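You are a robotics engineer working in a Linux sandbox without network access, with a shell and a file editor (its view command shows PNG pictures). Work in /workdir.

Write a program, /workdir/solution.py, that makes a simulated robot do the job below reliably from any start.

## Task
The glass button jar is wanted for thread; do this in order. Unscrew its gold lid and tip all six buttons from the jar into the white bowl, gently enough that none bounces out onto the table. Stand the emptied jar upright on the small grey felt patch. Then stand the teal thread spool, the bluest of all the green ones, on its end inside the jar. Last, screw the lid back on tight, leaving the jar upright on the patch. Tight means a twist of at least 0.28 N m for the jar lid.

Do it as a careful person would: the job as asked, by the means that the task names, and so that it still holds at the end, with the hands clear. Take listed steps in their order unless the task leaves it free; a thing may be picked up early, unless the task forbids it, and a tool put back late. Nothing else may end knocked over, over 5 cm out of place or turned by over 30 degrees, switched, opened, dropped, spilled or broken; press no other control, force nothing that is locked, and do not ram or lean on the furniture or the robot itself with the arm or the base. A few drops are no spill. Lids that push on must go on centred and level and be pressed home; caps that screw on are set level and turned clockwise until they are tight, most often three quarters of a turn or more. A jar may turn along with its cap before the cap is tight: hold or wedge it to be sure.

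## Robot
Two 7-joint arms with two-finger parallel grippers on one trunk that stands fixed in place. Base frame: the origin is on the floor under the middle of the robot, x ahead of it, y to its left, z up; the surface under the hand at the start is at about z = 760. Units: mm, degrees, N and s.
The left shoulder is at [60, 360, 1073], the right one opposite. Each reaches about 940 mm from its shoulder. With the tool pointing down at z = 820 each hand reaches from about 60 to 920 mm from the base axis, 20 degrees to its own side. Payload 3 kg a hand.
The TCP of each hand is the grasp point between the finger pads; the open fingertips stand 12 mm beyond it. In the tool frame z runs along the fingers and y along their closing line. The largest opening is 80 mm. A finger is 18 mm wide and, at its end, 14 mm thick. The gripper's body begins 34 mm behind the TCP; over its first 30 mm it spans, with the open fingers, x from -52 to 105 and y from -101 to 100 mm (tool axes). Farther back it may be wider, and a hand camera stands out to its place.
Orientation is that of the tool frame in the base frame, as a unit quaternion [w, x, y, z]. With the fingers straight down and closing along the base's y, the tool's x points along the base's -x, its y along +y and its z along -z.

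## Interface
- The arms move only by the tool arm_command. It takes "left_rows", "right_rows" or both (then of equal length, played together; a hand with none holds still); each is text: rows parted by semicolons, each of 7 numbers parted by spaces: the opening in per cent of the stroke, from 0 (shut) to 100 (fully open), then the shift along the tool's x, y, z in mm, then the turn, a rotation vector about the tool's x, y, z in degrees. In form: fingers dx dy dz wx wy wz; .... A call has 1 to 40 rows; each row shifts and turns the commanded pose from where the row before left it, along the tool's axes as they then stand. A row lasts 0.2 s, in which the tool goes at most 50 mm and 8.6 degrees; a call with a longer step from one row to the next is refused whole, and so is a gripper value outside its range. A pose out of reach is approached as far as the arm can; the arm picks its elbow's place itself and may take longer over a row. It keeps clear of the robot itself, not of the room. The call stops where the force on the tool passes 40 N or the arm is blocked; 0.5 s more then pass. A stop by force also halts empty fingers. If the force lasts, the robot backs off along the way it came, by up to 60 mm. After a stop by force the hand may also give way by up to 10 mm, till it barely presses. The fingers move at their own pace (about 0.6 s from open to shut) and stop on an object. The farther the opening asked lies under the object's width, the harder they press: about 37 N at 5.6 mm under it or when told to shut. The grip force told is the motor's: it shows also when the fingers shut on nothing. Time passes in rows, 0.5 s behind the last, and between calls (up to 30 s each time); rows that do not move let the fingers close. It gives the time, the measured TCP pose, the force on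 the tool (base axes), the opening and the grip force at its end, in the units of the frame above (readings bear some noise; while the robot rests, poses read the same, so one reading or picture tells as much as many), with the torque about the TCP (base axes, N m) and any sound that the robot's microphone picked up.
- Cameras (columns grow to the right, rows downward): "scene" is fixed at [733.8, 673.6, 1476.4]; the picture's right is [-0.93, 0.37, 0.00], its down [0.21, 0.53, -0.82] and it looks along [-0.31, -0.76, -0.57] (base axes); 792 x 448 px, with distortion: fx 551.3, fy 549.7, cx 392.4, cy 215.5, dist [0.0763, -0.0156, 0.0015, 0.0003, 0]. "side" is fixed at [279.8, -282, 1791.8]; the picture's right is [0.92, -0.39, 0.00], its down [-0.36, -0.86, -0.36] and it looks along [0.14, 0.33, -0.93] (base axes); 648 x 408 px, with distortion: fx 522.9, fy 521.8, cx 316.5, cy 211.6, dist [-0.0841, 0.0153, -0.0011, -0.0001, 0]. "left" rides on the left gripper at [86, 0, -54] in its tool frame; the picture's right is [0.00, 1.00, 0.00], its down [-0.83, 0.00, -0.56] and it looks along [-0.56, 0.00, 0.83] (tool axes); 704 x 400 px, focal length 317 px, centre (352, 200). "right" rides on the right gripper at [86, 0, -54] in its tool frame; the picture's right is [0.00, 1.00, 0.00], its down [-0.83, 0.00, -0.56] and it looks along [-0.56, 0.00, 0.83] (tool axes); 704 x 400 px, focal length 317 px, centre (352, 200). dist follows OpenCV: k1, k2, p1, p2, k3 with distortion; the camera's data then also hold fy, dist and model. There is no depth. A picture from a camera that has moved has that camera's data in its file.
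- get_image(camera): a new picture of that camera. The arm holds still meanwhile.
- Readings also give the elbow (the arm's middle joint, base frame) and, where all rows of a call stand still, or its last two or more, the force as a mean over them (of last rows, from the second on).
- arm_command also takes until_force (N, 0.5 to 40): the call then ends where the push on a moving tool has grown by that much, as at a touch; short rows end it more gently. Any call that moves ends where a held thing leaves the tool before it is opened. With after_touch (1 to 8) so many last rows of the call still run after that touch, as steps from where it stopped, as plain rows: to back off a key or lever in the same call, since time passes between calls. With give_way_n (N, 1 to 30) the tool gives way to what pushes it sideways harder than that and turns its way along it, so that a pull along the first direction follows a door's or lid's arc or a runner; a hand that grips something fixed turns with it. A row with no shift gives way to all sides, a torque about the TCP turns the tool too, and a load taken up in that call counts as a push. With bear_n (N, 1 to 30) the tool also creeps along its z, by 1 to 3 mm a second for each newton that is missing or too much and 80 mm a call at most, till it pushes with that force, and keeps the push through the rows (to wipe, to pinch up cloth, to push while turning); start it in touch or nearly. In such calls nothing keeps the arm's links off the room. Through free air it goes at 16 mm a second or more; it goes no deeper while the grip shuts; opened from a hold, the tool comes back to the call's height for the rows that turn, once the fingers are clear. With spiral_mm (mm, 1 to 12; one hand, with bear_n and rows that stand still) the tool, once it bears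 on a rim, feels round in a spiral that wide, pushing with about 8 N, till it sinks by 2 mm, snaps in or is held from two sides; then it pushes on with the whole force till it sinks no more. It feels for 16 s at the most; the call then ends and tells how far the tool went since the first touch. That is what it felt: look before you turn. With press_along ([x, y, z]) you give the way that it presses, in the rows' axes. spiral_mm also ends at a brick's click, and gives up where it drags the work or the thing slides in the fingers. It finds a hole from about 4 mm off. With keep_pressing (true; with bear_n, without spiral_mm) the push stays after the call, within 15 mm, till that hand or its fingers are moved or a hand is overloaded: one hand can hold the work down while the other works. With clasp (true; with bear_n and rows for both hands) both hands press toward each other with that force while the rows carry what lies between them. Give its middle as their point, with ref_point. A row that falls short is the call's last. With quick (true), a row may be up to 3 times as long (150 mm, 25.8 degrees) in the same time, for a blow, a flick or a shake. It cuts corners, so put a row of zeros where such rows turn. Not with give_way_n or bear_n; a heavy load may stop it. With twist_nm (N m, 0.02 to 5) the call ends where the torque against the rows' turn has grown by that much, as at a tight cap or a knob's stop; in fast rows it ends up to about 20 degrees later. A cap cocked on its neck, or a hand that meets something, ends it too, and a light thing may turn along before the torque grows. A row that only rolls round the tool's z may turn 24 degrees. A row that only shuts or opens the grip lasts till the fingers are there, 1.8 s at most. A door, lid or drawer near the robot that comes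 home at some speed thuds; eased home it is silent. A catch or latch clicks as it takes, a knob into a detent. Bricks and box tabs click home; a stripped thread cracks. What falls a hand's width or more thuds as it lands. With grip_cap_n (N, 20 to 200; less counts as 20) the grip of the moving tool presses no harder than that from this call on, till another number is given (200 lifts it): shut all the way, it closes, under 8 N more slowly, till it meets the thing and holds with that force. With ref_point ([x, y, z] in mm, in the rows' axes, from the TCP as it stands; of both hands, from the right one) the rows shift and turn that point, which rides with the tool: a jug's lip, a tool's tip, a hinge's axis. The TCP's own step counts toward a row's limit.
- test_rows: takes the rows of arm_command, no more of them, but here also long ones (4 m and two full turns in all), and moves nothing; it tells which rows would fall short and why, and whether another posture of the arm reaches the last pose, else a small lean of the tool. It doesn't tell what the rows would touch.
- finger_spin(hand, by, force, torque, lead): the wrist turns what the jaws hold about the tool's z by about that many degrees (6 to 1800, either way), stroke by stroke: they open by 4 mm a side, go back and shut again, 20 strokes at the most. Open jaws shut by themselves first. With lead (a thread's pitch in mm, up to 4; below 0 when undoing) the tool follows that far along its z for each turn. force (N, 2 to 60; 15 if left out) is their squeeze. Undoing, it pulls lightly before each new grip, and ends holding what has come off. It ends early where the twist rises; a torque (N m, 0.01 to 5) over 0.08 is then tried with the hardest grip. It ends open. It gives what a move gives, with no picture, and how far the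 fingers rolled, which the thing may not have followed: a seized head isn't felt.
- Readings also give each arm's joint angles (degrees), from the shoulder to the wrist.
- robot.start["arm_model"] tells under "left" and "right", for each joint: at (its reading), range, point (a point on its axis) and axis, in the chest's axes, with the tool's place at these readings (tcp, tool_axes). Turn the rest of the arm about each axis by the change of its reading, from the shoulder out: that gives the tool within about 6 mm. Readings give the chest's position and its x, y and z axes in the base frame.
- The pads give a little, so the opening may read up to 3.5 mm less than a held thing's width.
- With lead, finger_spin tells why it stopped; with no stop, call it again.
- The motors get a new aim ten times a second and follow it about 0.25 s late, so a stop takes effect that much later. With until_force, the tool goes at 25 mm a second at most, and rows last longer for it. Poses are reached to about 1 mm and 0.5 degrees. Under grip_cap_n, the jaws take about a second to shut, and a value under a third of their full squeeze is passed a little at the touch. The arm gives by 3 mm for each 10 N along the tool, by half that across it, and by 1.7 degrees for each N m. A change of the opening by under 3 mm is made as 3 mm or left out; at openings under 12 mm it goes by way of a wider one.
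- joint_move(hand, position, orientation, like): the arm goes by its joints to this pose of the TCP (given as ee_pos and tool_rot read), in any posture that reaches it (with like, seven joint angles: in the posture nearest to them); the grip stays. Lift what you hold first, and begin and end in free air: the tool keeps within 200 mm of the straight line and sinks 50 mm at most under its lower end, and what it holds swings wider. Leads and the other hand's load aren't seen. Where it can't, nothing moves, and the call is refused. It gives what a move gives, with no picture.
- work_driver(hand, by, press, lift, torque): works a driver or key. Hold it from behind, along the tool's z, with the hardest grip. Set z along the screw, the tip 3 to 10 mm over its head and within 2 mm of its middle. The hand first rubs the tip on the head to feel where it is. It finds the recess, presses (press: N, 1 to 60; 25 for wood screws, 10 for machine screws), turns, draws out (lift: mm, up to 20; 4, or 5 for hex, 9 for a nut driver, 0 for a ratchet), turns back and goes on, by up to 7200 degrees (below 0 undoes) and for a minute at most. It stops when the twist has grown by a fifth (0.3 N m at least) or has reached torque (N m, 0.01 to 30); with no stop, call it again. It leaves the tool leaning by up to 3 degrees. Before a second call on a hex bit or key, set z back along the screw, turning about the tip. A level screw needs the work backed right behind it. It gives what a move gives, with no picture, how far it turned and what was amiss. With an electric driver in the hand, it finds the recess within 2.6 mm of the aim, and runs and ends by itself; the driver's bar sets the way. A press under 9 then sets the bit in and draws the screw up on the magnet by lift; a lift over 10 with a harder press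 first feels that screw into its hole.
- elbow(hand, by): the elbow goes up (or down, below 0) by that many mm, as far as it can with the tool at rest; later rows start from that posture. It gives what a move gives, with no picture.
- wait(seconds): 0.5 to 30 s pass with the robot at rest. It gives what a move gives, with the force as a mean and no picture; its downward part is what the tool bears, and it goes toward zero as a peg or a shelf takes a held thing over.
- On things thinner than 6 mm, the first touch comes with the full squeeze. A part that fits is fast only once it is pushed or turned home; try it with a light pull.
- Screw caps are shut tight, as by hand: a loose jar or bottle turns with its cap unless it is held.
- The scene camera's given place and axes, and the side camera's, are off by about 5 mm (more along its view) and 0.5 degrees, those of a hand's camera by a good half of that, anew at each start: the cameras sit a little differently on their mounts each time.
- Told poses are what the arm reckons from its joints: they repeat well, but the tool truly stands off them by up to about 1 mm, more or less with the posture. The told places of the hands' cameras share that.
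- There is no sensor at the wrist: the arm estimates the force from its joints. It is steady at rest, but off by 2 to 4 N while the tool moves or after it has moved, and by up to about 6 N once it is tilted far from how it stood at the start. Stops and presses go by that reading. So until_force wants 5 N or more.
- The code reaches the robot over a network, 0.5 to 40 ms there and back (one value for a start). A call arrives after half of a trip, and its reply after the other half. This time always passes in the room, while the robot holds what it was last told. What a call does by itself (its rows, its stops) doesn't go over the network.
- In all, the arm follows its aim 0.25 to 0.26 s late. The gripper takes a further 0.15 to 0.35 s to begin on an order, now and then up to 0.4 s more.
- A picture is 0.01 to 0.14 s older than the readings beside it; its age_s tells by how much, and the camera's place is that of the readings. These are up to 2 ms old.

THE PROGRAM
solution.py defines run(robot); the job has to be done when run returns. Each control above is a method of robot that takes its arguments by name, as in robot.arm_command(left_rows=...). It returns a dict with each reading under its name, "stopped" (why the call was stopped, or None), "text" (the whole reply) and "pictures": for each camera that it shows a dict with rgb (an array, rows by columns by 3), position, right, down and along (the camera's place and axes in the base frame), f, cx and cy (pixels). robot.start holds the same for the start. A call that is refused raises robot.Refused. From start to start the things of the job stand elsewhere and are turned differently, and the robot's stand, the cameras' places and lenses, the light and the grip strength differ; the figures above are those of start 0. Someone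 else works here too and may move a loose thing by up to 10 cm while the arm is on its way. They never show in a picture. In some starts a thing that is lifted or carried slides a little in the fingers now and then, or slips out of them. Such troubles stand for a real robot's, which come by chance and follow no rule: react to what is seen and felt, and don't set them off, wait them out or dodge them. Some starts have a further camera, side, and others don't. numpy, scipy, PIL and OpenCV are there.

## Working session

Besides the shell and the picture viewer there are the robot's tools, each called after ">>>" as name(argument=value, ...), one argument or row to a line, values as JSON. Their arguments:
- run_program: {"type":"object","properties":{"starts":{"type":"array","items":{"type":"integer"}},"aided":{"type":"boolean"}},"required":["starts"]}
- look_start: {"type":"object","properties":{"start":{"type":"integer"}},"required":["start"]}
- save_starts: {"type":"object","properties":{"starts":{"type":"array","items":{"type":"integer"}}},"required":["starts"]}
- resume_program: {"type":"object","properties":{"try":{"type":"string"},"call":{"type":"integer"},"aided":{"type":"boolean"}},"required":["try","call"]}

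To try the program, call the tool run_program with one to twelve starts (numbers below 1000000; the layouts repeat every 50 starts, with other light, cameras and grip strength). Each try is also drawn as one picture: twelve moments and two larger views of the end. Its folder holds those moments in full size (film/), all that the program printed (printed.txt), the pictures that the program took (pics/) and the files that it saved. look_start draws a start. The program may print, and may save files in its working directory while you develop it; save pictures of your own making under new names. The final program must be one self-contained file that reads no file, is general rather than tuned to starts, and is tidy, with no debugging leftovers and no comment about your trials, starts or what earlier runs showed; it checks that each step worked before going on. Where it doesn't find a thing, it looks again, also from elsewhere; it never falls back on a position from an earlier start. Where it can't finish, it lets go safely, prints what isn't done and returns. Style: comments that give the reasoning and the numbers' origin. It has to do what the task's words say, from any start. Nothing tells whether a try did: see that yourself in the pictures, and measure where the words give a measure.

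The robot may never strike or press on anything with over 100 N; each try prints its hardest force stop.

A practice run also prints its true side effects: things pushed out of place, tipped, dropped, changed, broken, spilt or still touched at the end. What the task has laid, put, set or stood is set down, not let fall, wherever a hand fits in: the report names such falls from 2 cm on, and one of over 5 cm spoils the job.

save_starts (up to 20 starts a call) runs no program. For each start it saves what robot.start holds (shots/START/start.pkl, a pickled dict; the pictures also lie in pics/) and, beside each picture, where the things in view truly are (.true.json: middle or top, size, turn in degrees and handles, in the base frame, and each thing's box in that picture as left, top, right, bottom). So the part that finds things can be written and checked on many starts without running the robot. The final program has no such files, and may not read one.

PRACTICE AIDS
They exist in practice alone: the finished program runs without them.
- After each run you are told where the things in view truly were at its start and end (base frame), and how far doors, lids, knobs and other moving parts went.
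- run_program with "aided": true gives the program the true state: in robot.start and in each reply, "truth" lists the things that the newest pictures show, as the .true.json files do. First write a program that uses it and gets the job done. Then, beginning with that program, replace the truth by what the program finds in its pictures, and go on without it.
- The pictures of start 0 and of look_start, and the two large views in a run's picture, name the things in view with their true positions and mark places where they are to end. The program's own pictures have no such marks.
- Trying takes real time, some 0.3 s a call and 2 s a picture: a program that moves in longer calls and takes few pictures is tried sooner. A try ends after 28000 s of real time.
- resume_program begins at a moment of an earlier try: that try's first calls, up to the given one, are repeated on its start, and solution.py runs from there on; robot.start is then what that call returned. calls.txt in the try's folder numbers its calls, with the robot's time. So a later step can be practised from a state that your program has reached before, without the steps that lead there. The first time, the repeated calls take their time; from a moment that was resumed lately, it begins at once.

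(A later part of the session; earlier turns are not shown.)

```bash
cd /workdir; wc -l src/*
```

```text
   111 src/a_geom.py
   179 src/b_arm.py
   299 src/c_hand.py
    88 src/d_shot.py
   424 src/e_see.py
  1175 src/f_job.py
  2276 total
```

```bash
cd /workdir && grep -n -i "felt" runs/071_start181/log.txt | head -20; echo; grep -n -i "felt" runs/071_start182/log.txt | head -20; grep -n "def felt_places" -A28 src/f_job.py; ls runs/071_start181 | grep -v pkl | head -30
```

```text
32:  30   19.4   find_felt [448.9 263.1 760. ] 480 -> (T[418.9 491.1 763. ] z[  0   0 100],0.73)  cpu 2.0
33:  30   19.4   find_felt [ 445.2 -258.8  760. ] 480 -> (None,0.52)  cpu 2.1
68:  43   40.1   see_felt 
71:  46   43.6     shot 046_see_felt_left.pkl
72:  46   43.6     find_felt [418.9 491.1 760. ] 110 [302.1  55.7 760. ] T[418.9 491.1 763. ] z[  0   0 100] -> (T[422.9 489.1 763. ] z[  0   0 100],0.77)  
73:  46   43.6   <see_felt -> None [422.9 489.1 763. ] err [-1.1  0.1] 
261: 135  220.5   jar_to_felt 
262: 135  220.5     see_felt 
265: 137  222.7       shot 137_see_felt_left.pkl
266: 137  222.7       find_felt [422.9 489.1 760. ] 110 [ 293.  -145.6  873.2] T[422.9 489.1 763. ] z[  0   0 100] -> (T[422.9 491.1 763. ] z[  0   0 100],0.74)  
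267: 137  222.7     <see_felt -> None [422.9 491.1 763. ] err [-1.1  2.1] 
271: 138  224.9     felt_places 
332: 138  224.9     <felt_places -> ([422.9 491.1 763. ])  
508: 150  254.0     see_felt 
511: 152  255.9       shot 152_see_felt_left.pkl
512: 152  255.9       find_felt [422.9 491.1 760. ] 110 [486.7 265.6 760. ] T[422.9 491.1 763. ] z[  0   0 100] -> (T[422.9 489.1 763. ] z[  0   0 100],0.76)  
513: 152  255.9     <see_felt -> None [422.9 489.1 763. ] err [-1.1  0.1] 
522: 154  258.1     felt_places 
584: 154  258.1     <felt_places -> ([429.1 476.6 763. ])  
603: 169  281.9     see_felt 

29:  30   18.6   find_felt [450.3 261.1 760. ] 480 -> (T[274.3 319.1 763. ] z[  0   0 100],0.81)  cpu 2.0
30:  30   18.6   find_felt [ 449.2 -259.8  760. ] 480 -> (None,0.43)  cpu 2.2
65:  43   41.4   see_felt 
68:  46   44.2     shot 046_see_felt_left.pkl
69:  46   44.2     find_felt [274.3 319.1 760. ] 110 [ 448.7 -158.6  760. ] T[274.3 319.1 763. ] z[  0   0 100] -> (T[280.3 319.1 763. ] z[  0   0 100],0.67)  
70:  46   44.2   <see_felt -> None [280.3 319.1 763. ] err [2.3 0.1] 
270: 134  213.1   jar_to_felt 
271: 134  213.1     see_felt 
274: 136  215.5       shot 136_see_felt_left.pkl
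275: 136  215.5       find_felt [280.3 319.1 760. ] 110 [445.3 -68.9 870.8] T[280.3 319.1 763. ] z[  0   0 100] -> (T[278.3 319.1 763. ] z[  0   0 100],0.76)  
276: 136  215.5     <see_felt -> None [278.3 319.1 763. ] err [0.3 0.1] 
280: 137  218.3     felt_places 
370: 137  218.3     <felt_places -> ([291.8 315.2 763. ])  
387: 150  247.6     see_felt 
390: 152  250.2       shot 152_see_felt_left.pkl
391: 152  250.2       find_felt [278.3 319.1 760. ] 110 [291.5 315.1 763. ] T[278.3 319.1 763. ] z[  0   0 100] -> (T[278.3 319.1 763. ] z[  0   0 100],0.82)  
392: 152  250.2     <see_felt -> None [278.3 319.1 763. ] err [0.3 0.1] 
414: 158  255.7   jar_to_felt 
415: 158  255.7     see_felt 
418: 161  259.9       shot 161_see_felt_left.pkl
699:    def felt_places(self):
700-        """The felt's middle, or a place along it if only that lets both hands work there later."""
701-        middle, along = self.felt[:3, 3], self.felt[:3, 0]
702-        places = (middle, middle + 14 * along, middle - 14 * along)   # the jar has 19 mm to spare that way
703-        return next(([p] for p in places if self.holds(p, CLOSING)), [middle])
704-
705-    def check_empty(self):
706-        """Look straight down into the jar on the felt, and tip it again if a button stayed in."""
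707-        for again in range(3):
708-            if again:
709-                self.pour()
710-            self.jar_to_felt()
711-            if not buttons_in(self.worker.look(self.jar + LID_TOP * Z, 150, (0,)), self.jar):
712-                break
713-        else:
714-            self.flaws.append("something still showed in the jar after it was tipped three times")
715-        self.check_bowl()
716-
717-    def check_bowl(self):
718-        """Buttons should show in the bowl and none beside it. A spill can't be undone, only told."""
719-        self.see_bowl()
720-        self.shot.shown[self.shot.cover(JAR_SHAPE + self.jar)] = 0
721-        spots = dark_spots(self.shot, self.bowl, 160)
722-        outside = [p for p in spots if apart(p, self.bowl) > BOWL_R + 15 and apart(p, self.lid) > LID_R + 25
723-                   and not self.on_felt(p, -15) and self.world.bare[cell_of(p)] > 30]
724-        # One button covers about 70 points of the grid.
725-        if (apart(spots, self.bowl) < BOWL_R).sum() < 40 or len(outside) > 40:
726-            self.flaws.append("not all buttons seem to lie in the bowl")
727-
calls.txt
film
film.png
jms.pk
log.txt
pics
poses.txt
printed.txt
solution.py
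state_0_survey.st
state_117_pour.st
state_135_check_empty.st
state_179_spool_to_jar.st
state_254_close_jar.st
state_344_jar_to_felt.st
state_64_open_jar.st
```

View /workdir/runs/071_start181/film.png

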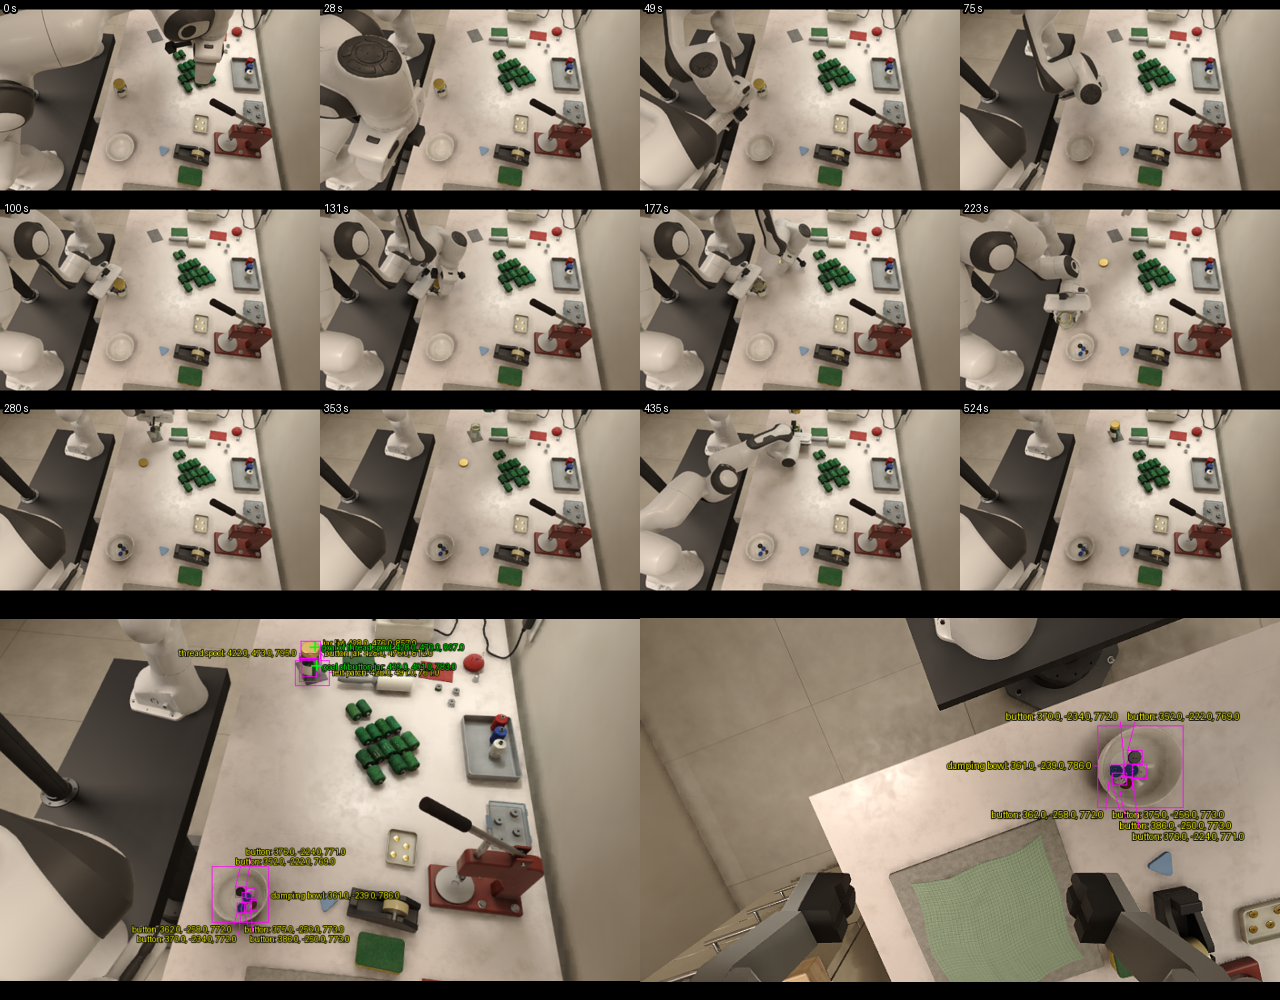

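```bash
cd /workdir && sed -n 1,330p src/f_job.py
```

```text
# ---------------------------------------------------------------- how things are held

def ball_ring(radius, z, size, count=6):
    return np.column_stack([circle(radius, z)[::60 // count], np.full(count, size)])


# Balls that cover what is carried, in its own frame.
JAR_BALLS = np.vstack([ball_ring(20, 15, 14), ball_ring(20, 38, 14), ball_ring(20, 60, 14), ball_ring(13, 86, 14)])
LID_BALLS = ball_ring(19, -7.5, 8)
SPOOL_BALLS = np.array([(0, 0, z, SPOOL_R) for z in (-12, 0, 12)], float)
PAD = np.array([0.0, 0.0, 2.0])   # middle of the pads, which run from -8 to 12 along the tool's z
PAD_CORNERS = np.array([(x, 0, z) for x in (-9, 9) for z in (-8, 12)], float)
# Angles, from the holder's line, between which the lid hand can swing without meeting the holder's
# camera. The shorter strokes are for places close to its shoulder.
OPENING = ((-40, 40), (-50, 10), (-50, -10))
CLOSING = tuple(ends[::-1] for ends in OPENING)
PITCH = 4.0      # mm that the lid rises in a full turn
TIGHT = 0.28     # N m, from the task
Hold = namedtuple("Hold", "cost holder heading postures ends")


def carried(T, balls):
    return np.column_stack([balls[:, :3] @ T[:3, :3].T + T[:3, 3], balls[:, 3]])


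def pads_at(point, R):
    return pose(point - R @ PAD, R)


def side_hold(jar, heading, back=0.0):
    """The holder's pose: camera on top, fingers on the straight part of the jar.

    Pitched down by 8 degrees at this height, the box under the gripper clears the table by 8 mm;
    6 mm short of the axis, the gripper's body clears the glass.
    """
    return pose(jar + 53 * Z - (6 + back) * toward(heading), tool(heading + 180, -82))


def side_approach(jar, heading):
    return [moved(side_hold(jar, heading, 75), 60 * Z), side_hold(jar, heading, 75), side_hold(jar, heading)]


def top_hold(top, heading, lean=25):
    """A hold on the lid or the neck. Leaning by 25 degrees, the hand clears the holder's camera."""
    return pads_at(top - Z, tool(heading, lean))


def stroke(top, heading, start, end, rise=0.0):
    """The lid hand's poses from one angle to another, counted from the holder's line."""
    parts = np.linspace(0, 1, int(abs(end - start) / 5) + 2)
    return [top_hold(top + s * rise * Z, heading + 180 + start + s * (end - start)) for s in parts]


def lid_work(top, heading, start, end):
    """The lid hand's way down beside the holder's camera and through one stroke."""
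    poses = stroke(top, heading, start, end)
    return [moved(poses[0], 80 * Z + 25 * toward(heading)), moved(poses[0], 35 * Z), *poses[::3], poses[-1]]


def spool_hold(centre, top, at=SPOOL_L / 2 - 1, lean=30):
    """A hold on the lying spool, so far from its centre toward the end that top points to.

    The steeper the lean, the higher the hold, or the box on the hand meets other spools.
    """
    return pads_at(centre + at * top + (4 + max(0, lean - 30) / 2) * Z, tool(heading_of(top), -lean))


def pouring(bowl, heading, roll, held):
    """Tool poses, 10 degrees apart, that tip the jar toward heading with its lip low over the bowl.

    held is the jar's pose in the tool frame, and roll is how far the fingers point off the heading.
    Buttons slide from about 100 degrees on, but the shoulder, 33 degrees flatter than the wall, can
    hold them up to 155; so the poses go on to 170.
    """
    held = held @ pose(np.zeros(3), turn(Z, heading_of(held[2, :3])))
    balls = np.vstack([JAR_BALLS, carried(np.linalg.inv(held), BALLS[LINK == 7, 1:])])
    jars, lifts = [], []
    for tilt in range(0, 171, 10):
        tip = turn(Z, heading) @ turn(Y, tilt)
        # The jar starts beside the bowl. Buttons fly on for 2 to 6 cm, so the lip stays short of the middle.
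        lip = bowl - np.interp(tilt, (0, 90, 140, 170), (100, 22, 22, 10)) * toward(heading)
        jars.append(pose(lip - tip @ (21, 0, JAR_H), tip @ turn(Z, roll)))
        x, y, z, size = carried(jars[-1], balls).T
        over = (np.hypot(x - bowl[0], y - bowl[1]) - BOWL_R + 3).clip(-50)
        rim = BOWL_H + np.sqrt(((size + 10) ** 2 - over ** 2).clip(0))
        floor = np.where(abs(over) < size + 10, np.maximum(rim, size), size + np.where(over < 0, 25, 12))
        # Upright, it is carried just higher than the rim: from there its camera sees the whole bowl.
        lifts.append(max((TABLE + floor - z).max(), np.interp(tilt, (0, 100), (JAR_H + BOWL_H + 10, 42))))
    # Smoothed upward, so that the jar does not bob.
    lifts = ndimage.uniform_filter1d(ndimage.maximum_filter1d(lifts, 3), 3)
    return [moved(jar, lift * Z) @ np.linalg.inv(held) for jar, lift in zip(jars, lifts)]


def laying_over(jar, heading, held):
    """Tool poses that lay the jar over toward heading, low above the table.

    It goes 10 degrees past level, so that a spool wedged between wall and floor comes free.
    """
    balls = np.vstack([JAR_BALLS, carried(np.linalg.inv(held), BALLS[LINK == 7, 1:])])
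    middle, poses = jar[:3, 3] + JAR_H / 2 * Z, []
    for tilt in range(0, 101, 10):
        T = pose(middle, turn(toward(heading + 90), tilt)) @ pose(-middle) @ jar
        _, _, z, size = carried(T, balls).T
        poses.append(moved(T, max(0, (TABLE + 18 + size - z).max()) * Z) @ np.linalg.inv(held))
    return poses


def upright(held, R, origin):
    """Tool pose near the orientation R that has the held thing upright, its origin at origin."""
    R = swing(R @ held[:3, 2], Z) @ R
    return pose(origin - R @ held[:3, 3], R)


# ---------------------------------------------------------------- the job

class Job:
    def __init__(self, robot):
        self.world = World()
        readings = dict(robot.start)
        self.left, self.right = (Hand(robot, side, readings, self.world) for side in ("left", "right"))
        self.left.other, self.right.other = self.right, self.left
        self.worker, self.holder = self.left, self.right
        self.jar = self.bowl = self.felt = self.lid = self.spool = None
        self.capped = True
        self.shot = None   # the picture in which a thing was last located
        self.divide = None  # blueness that parts the teal thread from the other greens in this light
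        self.hold = None   # how the holder has the jar, as long as that stands
        self.tried = []    # places where work on the lid was begun
        self.missed = []   # directions from which the fingers have not got hold of the spool
        self.flaws = []    # what went amiss and cannot be mended
        self.blind = {}    # for each thing, camera places from which it was last looked for in vain

    # ---- looking

    def rest(self, hand):
        if np.linalg.norm(hand.pose[:3, 3] - hand.rest_pose[:3, 3]) > 20:
            hand.reach([[hand.rest_pose]])

    def survey(self):
        """Look the table over with both cameras: where the job's things are, and what else is there."""
        pairs = []
        # Straight down, then ahead, then from high enough to see the tops of tall things.
        for x, z, lean in ((380, 1160, -19), (450, 1160, 0), (330, 1340, 10)):
            for hand, y in ((self.left, 260), (self.right, -260)):
                hand.fingers(80)
                hand.go(pose((x, y, z), tool(0, lean)), step=45)
                first = hand.shoot()
                hand.shift(45 * Y)
                pairs.append((first, hand.shoot()))
        views = [(shot, shot.hit(shot.centre, TABLE)) for shot, _ in pairs]
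        lids = [find_lid(shot, TABLE + LID_TOP, middle, 480, CAPPED_SHAPE) for shot, middle in views[:4]]
        lid = next((T[:3, 3] for T in lids if T is not None), None)
        bowl, felt = (max((find(shot, middle, 480) for shot, middle in views[:2]), key=lambda f: f[1])[0]
                      for find in (find_bowl, find_felt))
        spool, self.divide = teal_among_greens(views)

        # The near looks need the clutter, and the clutter map needs the job's things taken out.
        heights, bare = clutter_map(pairs)
        seen = [p for p in (lid, spool) + tuple(T[:3, 3] for T in (bowl, felt) if T is not None) if p is not None]
        self.world.set_clutter(heights * (grid_points()[..., 0] > min(p[0] for p in seen)))
        self.rest(self.holder)
        self.jar = None if lid is None else at_height(lid, TABLE)
        self.see_jar()
        self.calibrate(self.worker)
        self.bowl = None if bowl is None else bowl[:3, 3]
        self.felt = felt
        self.spool = None if spool is None else pose(spool)
        self.see_felt()
        self.see_bowl()
        self.see_jar()

        points = grid_points()
        places = [(self.jar, JAR_R), (self.bowl, BOWL_R), (self.felt[:3, 3], 64)]
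        # Only what lies beyond the nearest of the job's things is sure to be table and not floor.
        table = points[..., 0] > min(p[0] - 0.8 * radius for p, radius in places)
        places += [(p, 40) for p in seen if p is not spool]   # where they were when the map was made
        own = np.any([apart(points, p) < radius + 22 for p, radius in places], 0)
        self.world.set_clutter(heights * (table & ~own))
        self.world.bare = ndimage.distance_transform_edt(np.pad(table & (bare | own), 1), CELL)[1:-1, 1:-1]
        self.rest(self.worker)
        self.calibrate(self.holder)
        self.rest(self.holder)

    def calibrate(self, hand):
        """Measure where the hand's camera truly sits, by looking at the lid from three sides."""
        for _ in range(3):
            top, sightings, headings = self.jar + LID_TOP * Z, [], list(range(0, 360, 20))
            for _ in range(3):
                try:
                    shot = hand.look(top, 145, (0, 20, -20), headings)
                except Trouble:
                    break
                shot.frame = shot.told
                T = find_lid(shot, top[2], top, 40, CAPPED_SHAPE, ANY_HEIGHT)
                if T is not None:
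                    sightings.append((shot.told, T))
                used = heading_of(shot.told[:3, 0]) - 90
                headings = [h for h in headings if abs((h - used + 180) % 360 - 180) > 70]
            if len(sightings) > 1:
                correction, misfit = camera_correction(sightings)
                if misfit < 2:
                    hand.correction = correction
                    return
            self.see_jar(hand)   # the sightings disagree: the jar may have been moved meanwhile
        raise Trouble(f"the {hand.side} camera could not be checked")

    def locate(self, name, find, guess, z, distance, hand=None, **directions):
        """Pose of a thing, from a near look at where it was; failing that, from other and wider looks."""
        hand = hand or self.worker
        looks = [] if guess is None else [(guess, True), (guess, True), (guess, False)]
        looks += [((x, y), False) for x in (350, 580, 780) for y in (50, 330, -230)]
        failed = self.blind.setdefault(name, [])
        for _ in range(len(looks) + 5):
            if not looks:
                break
            place, near = looks.pop(0)
            target = at_height(place, z)
            try:
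                shot = hand.look(target, distance if near else 340, avoid=failed, **directions if near else {})
            except Trouble:
                continue
            T = find(shot, target, 110 if near else 300)
            if T is None:
                failed.append(shot.place)
            elif near and apart(T[:3, 3], target) < 25:
                failed.clear()
                self.shot = shot
                return T
            else:
                looks.insert(0, (T[:3, 3], True))
        raise Trouble(f"the {name} was not found")

    def on_felt(self, p, inset=0.0):
        """Whether p lies over the felt, at least inset mm from its edges."""
        if self.felt is None:
            return False
        local = self.felt[:3, :3].T @ (p - self.felt[:3, 3])
        return (abs(local[:2]) < np.array(FELT_SIZE) / 2 - inset).all()

    def set_jar(self, p):
        self.jar = at_height(p, TABLE + FELT_H * self.on_felt(p))
        self.world.things["jar"] = (self.jar, JAR_R, LID_TOP + 3)

    def jar_in(self, shot, near, reach):
        """The standing jar in a picture, by its lid or else by the ring on its neck."""
        base = TABLE + FELT_H * self.on_felt(near)
        T = find_lid(shot, base + LID_TOP, near, reach, CAPPED_SHAPE, (5, 5, 3, 0.01, 0.01, 0.01))
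        if T is not None and abs(T[2, 3] - base - LID_TOP) < 15:
            self.capped = True
            return moved(T, -LID_TOP * Z)
        T = find_ring(shot, base, near, reach, (5, 5, 1, 0.01, 0.01, 0.01))
        self.capped &= T is None
        return T

    def see_jar(self, hand=None):
        self.set_jar(self.locate("jar", self.jar_in, self.jar, TABLE + LID_TOP, 170, hand)[:3, 3])

    def see_bowl(self):
        self.set_bowl(self.locate("bowl", lambda *view: find_bowl(*view)[0], self.bowl, TABLE + BOWL_H, 300)[:3, 3])

    def set_bowl(self, p):
        self.bowl = p
        self.world.things["bowl"] = (p, BOWL_R, BOWL_H)

    def see_felt(self):
        def round_the_jar(shot, near, reach):
            if "jar" in self.world.things:
                shot.shown[shot.cover(JAR_SHAPE + self.jar)] = 0
            jar = self.holder.pose[:3, 3] if self.holder.cargo else self.jar
            return find_felt(shot, near, reach, jar, self.felt)[0]

        guess, directions = None if self.felt is None else self.felt[:3, 3], {}
        if self.on_felt(self.jar, -20):   # with the jar on it, most of it shows from beside a long edge
            along = heading_of(self.felt[:3, 0])
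            directions = dict(headings=[along + a for a in (60, 90, 120, 240, 270, 300)], slants=(25, -25, 12, -12))
        self.felt = self.locate("felt", round_the_jar, guess, TABLE, 290, **directions)

    def see_lid(self):
        def lying(shot, near, reach):
            T = find_lid(shot, TABLE + LID_H, near, reach, slack=(5, 5, 2, 0.01, 0.01, 0.01))
            return T if T is not None and abs(T[2, 3] - TABLE - LID_H) < 8 else None

        self.set_lid(self.locate("lid", lying, self.lid, TABLE + LID_H, 190)[:3, 3])

    def set_lid(self, p):
        self.lid = at_height(p, TABLE + LID_H + FELT_H * self.on_felt(p))
        self.world.things["lid"] = (self.lid - LID_H * Z, LID_R, LID_H)

    def see_spool(self):
        guess = None if self.spool is None else self.spool[:3, 3]
        find = partial(find_spool, divide=self.divide)
        self.set_spool(self.locate("teal spool", find, guess, TABLE + SPOOL_R, 200))

    def set_spool(self, T):
        self.spool = T
        self.world.things["spool"] = (at_height(T[:3, 3], TABLE), 30, 2 * (T[2, 3] - TABLE))

    def free_spots(self, near, radius, count=8):
        """Places on the bare table with so much room round them, the nearest first."""
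        points = grid_points()
        room = self.world.bare.copy()
        for foot, size, _ in [*self.world.things.values(), (self.felt[:3, 3], 75, 0)]:
            room = np.minimum(room, apart(points, foot) - size)
        points = points[room > radius]
        spots = []
        while len(points) and len(spots) < count:
            spots.append(points[apart(points, near).argmin()])
            points = points[apart(points, spots[-1]) > 60]
        return spots

    # ---- carrying

    def take(self, hand, name, T, balls, width):
        """Shut the fingers on a thing at the pose T, and from now on plan with it in the hand."""
        hand.shut_on(width)
        if not hand.holds(width):
            raise Trouble(f"the {name} is not in the fingers")
        hand.held = np.linalg.inv(hand.pose) @ T
        hand.held[1, 3] = 0   # the fingers have centred it between them
        hand.load, hand.width, hand.cargo = carried(hand.held, balls), width, name
        self.world.things.pop(name, None)

    def descend(self, hand, T, spare=1.0):
        """Feel down onto a hold. Something in the way ends that well short of it."""
        if hand.feel(T, step=4) and np.linalg.norm(hand.pose[:3, 3] - T[:3, 3]) > spare:
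            raise Trouble(f"the {hand.side} hand met something")
        if np.linalg.norm(hand.pose[:3, 3] - T[:3, 3]) < 4 and spare <= 1:
            hand.go(T)

    def set_down(self, hand, T):
```

```bash
cd /workdir && cat dev/tilt.py; ./lg 071_start181 240 350 | cut -c1-220 | head -120
```

```text
import pickle,glob,os,sys
import numpy as np
for pre in sys.argv[1:]:
  for run in sorted(glob.glob(f'runs/{pre}*')):
    fs=sorted(glob.glob(f'{run}/*.pkl'),key=lambda f:int(os.path.basename(f).split('_')[0]) if os.path.basename(f)[0].isdigit() else 0)
    seq=[]
    for f in fs:
        n=os.path.basename(f)
        if not any(k in n for k in ('see_jar','close','see_felt','seat','hold_jar','spool_in_jar','pick_lid','see_lid')): continue
        if int(n.split('_')[0])<170: continue
        p=pickle.load(open(f,'rb'))
        t=p.get('truth') or []
        sp=[x for x in t if x['name']=='thread spool' and x['size'][0]==35]
        jar=[x for x in t if x['name']=='button jar']
        if sp and jar and np.hypot(*(np.array(sp[0]['centre'])-jar[0]['centre'])[:2])<30:
            tl=sp[0].get('tilt'); tl=min(tl,180-tl)
            if not seq or abs(seq[-1][1]-tl)>2: seq.append((n.split('_')[0],tl))
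            lastn=n
    print(run[5:],' '.join(f'{a}:{b}' for a,b in seq),'| last',lastn if seq else '')
 240 365.9 shot 240_line_up_left.pkl
 241 365.9 shot 241_line_up_right.pkl
 241 365.9 find_ring 763 [430.5 476.2 763.] 30 [6] -> T[430.6 476.2 761.7]  
 241 365.9 find_ring 763 [430.5 476.2 763.] 30 [6] -> T[429.2 476.7 763.3]  
 241 365.9 see_spool_in_hand . .
 241 365.9 descend left T[433.8 480.6 876.1] z[-43 -76 -48] 4
 242 369.0 left.feel T[433.8 480.6 876.1] z[-43 -76 -48] -> False T[433.2 480.2 876.9] z[-43 -77 -48] 
 243 370.1 left.fingers 55 opening 55.4 
 247 378.5 keep_spool_upright 
 247 378.5 spool_in_jar 
 247 378.5 see_jar 
 252 385.0 shot 252_see_jar_left.pkl
 252 385.0 find_lid 864 [430.6 476.2 861.] 110 [6] 
 252 385.0 find_ring 763 [430.6 476.2 861.] 110 [6] -> T[428.9 476.6 762.3]  
 252 385.0 <see_jar [428.9 476.6 763.] err [-1.1 1.6] 
 254 386.3 shot 254_spool_in_jar_left.pkl
 254 386.3 <spool_in_jar -> 0.19 
 254 386.3 close_jar 
 254 386.3 see_jar 
 256 387.7 shot 256_see_jar_left.pkl
 256 387.7 find_lid 864 [428.9 476.6 861.] 110 [6] 
 256 387.7 find_ring 763 [428.9 476.6 861.] 110 [6] -> T[429.8 476.5 762.5]  
 256 387.7 <see_jar [429.8 476.5 763.] err [-0.2 1.5] 
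 256 387.7 keep_spool_upright 
 256 387.7 spool_in_jar 
 256 387.7 see_jar 
 258 388.6 shot 258_see_jar_left.pkl
 258 388.6 find_lid 864 [429.8 476.5 861.] 110 [6] 
 258 388.6 find_ring 763 [429.8 476.5 861.] 110 [6] -> T[429.8 476.3 762.6]  
 258 388.6 <see_jar [429.8 476.3 763.] err [-0.2 1.3] 
 260 389.9 shot 260_spool_in_jar_left.pkl
 260 389.9 <spool_in_jar -> 0.16 
 260 389.9 plan_hold ((40,-40),(10,-50),(-10,-50))
 260 389.9 see_jar 
 262 391.2 shot 262_see_jar_left.pkl
 262 391.2 find_lid 864 [429.8 476.3 861.] 110 [6] 
 262 391.2 find_ring 763 [429.8 476.3 861.] 110 [6] -> T[429.5 476.2 762.5]  
 262 391.2 <see_jar [429.5 476.2 763.] err [-0.5 1.2] 
 262 391.2 holds [429.5 476.2 763.] ((40,-40),(10,-50),(-10,-50))
 262 391.2 <holds -> ([5]) 
 262 391.2 <plan_hold -> ([5]) 
 262 391.2 pick_lid 
 262 391.2 see_lid 
 264 392.9 shot 264_see_lid_left.pkl
 264 392.9 find_lid 775 [385.5 264.4 775.] 110 -> T[384.2 265.5 773.2]  
 264 392.9 <see_lid [384.2 265.5 775.] err [-0.8 1.5] 
 265 394.1 left.fingers 80 opening 80.1 
 270 401.4 shot 270_pick_lid_left.pkl
 270 401.4 find_lid 775 [384.2 265.5 775.] 40 -> T[385.2 265.8 773.5]  
 271 402.4 descend left T[385.9 265.3 775.8] z[-37 21 -91] 3
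 272 404.4 left.feel T[385.9 265.3 775.8] z[-37 21 -91] -> False T[386.3 264.9 775.4] z[-37 21 -91] 
 272 404.4 take left lid T[385.2 265.8 775.]  54
 274 408.6 lid_hand_over [5]
 277 412.6 <lid_hand_over -> [5] 
 277 412.6 hold_jar ([5])
 278 414.1 right.fingers 80 opening 79.8 
 284 422.2 shot 284_hold_jar_right.pkl
 284 422.2 find_lid 864 [429.5 476.2 763.] 60 [6] 
 284 422.2 find_ring 763 [429.5 476.2 763.] 60 [6] -> T[430.5 476.4 763.1]  
 285 426.1 right.feel T[430.5 395.4 816.] z[0 99 -14] -> False T[430.5 396. 815.5] z[0 99 -14] 
 286 426.1 shot 286_hold_jar_right.pkl
 286 426.1 find_lid 864 [430.5 476.4 763.] 60 [6] 
 286 426.1 find_ring 763 [430.5 476.4 763.] 60 [6] -> T[430.5 477.3 762.9]  
 287 428.3 right.feel T[430.5 431.3 816.] z[0 99 -14] -> False T[430.7 430.9 815.5] z[0 99 -14] 
 288 428.3 shot 288_hold_jar_right.pkl
 288 428.3 find_lid 864 [430.5 477.3 763.] 60 [6] 
 288 428.3 find_ring 763 [430.5 477.3 763.] 60 [6] -> T[430.5 476.4 763.8]  
 288 428.3 descend right T[430.5 470.4 816.] z[0 99 -14]
 289 431.0 right.feel T[430.5 470.4 816.] z[0 99 -14] -> False T[430.5 469.1 816.7] z[0 99 -14] 
 290 431.9 take right jar T[430.5 476.4 763.]  64
 291 435.0 lid_hand_over [5]
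 293 435.8 <lid_hand_over -> [5] 
 293 435.8 seat_lid 
 293 435.8 see_jar_in_hand 
 294 435.8 shot 294_see_jar_in_hand_right.pkl
 294 435.8 <see_jar_in_hand -> . 
 297 438.7 shot 297_seat_lid_right.pkl
 299 439.5 shot 299_seat_lid_right.pkl
 301 440.3 shot 301_seat_lid_right.pkl
 302 444.2 STOP arm_command stopped in row 17 (left hand): the force on the tool changed by as much as was asked; the commanded pose now lies on the r
 302 444.2 left.feel T[428.4 475.8 861.8] z[25 -31 -92] -> True T[428.2 475.6 867.6] z[25 -31 -92] 
 302 444.2 <seat_lid -> [428.2 476.7 867.8] 
 303 445.3 left.fingers 70 opening 69.7 
 303 445.3 screw_down [428.2 476.7 867.8]
 304 446.0 grip_lid [428.2 476.7 867.8]
 304 446.0 take left lid T[428.2 476.7 867.8]  54
 305 448.2 <grip_lid -> [427.8 476.3 867.8] 
 307 453.3 left.fingers 70 opening 69.7 
 309 458.1 grip_lid [427.8 476.3 866.9]
 309 458.1 take left lid T[427.8 476.3 866.9]  54
 310 460.0 <grip_lid -> [427.8 476.4 866.9] 
 312 465.1 left.fingers 70 opening 69.9 
 314 469.9 grip_lid [427.8 476.4 866.]
 314 469.9 take left lid T[427.8 476.4 866.]  54
 315 472.2 <grip_lid -> [427.6 476.1 866.] 
 317 477.2 left.fingers 70 opening 70.2 
 319 482.1 grip_lid [427.6 476.1 865.2]
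 319 482.1 take left lid T[427.6 476.1 865.2]  54
 320 484.4 <grip_lid -> [427.4 476. 865.2] 
 321 486.2 STOP arm_command stopped in row 5 (left hand): the torque grew by the amount asked; the commanded pose is now the measured one F [0.0, 2.4,
 331 494.2 left.fingers 70 opening 69.9 
 332 496.7 <screw_down -> 0.86 
 333 497.6 left.fingers 80 opening 79.8 
 335 498.9 shot 335_close_jar_right.pkl
 335 498.9 release_jar 
 336 500.1 right.fingers 80 opening 80.1 
 338 507.3 let_go 
 338 507.3 free_worker 
 338 507.3 free_holder 
 344 518.7 jar_to_felt 
 344 518.7 see_felt 
 346 520.4 shot 346_see_felt_left.pkl
 346 520.4 find_felt [422.9 489.1 760.] 110 [428.4 476.4 763.] T[422.9 489.1 763.]  -> (T[426.9 491.1 763.] ,0.73) 
 346 520.4 <see_felt [426.9 491.1 763.] err [-1.1 0.1] 
 346 520.4 see_jar 
 348 521.9 shot 348_see_jar_left.pkl
 348 521.9 find_lid 864 [428.4 476.4 861.] 110 [6] -> T[426.6 476.8 863.3]  
 348 521.9 <see_jar [426.6 476.8 763.] err [-1.4 0.8] 
 348 521.9 let_go 
 348 521.9 free_worker 
```

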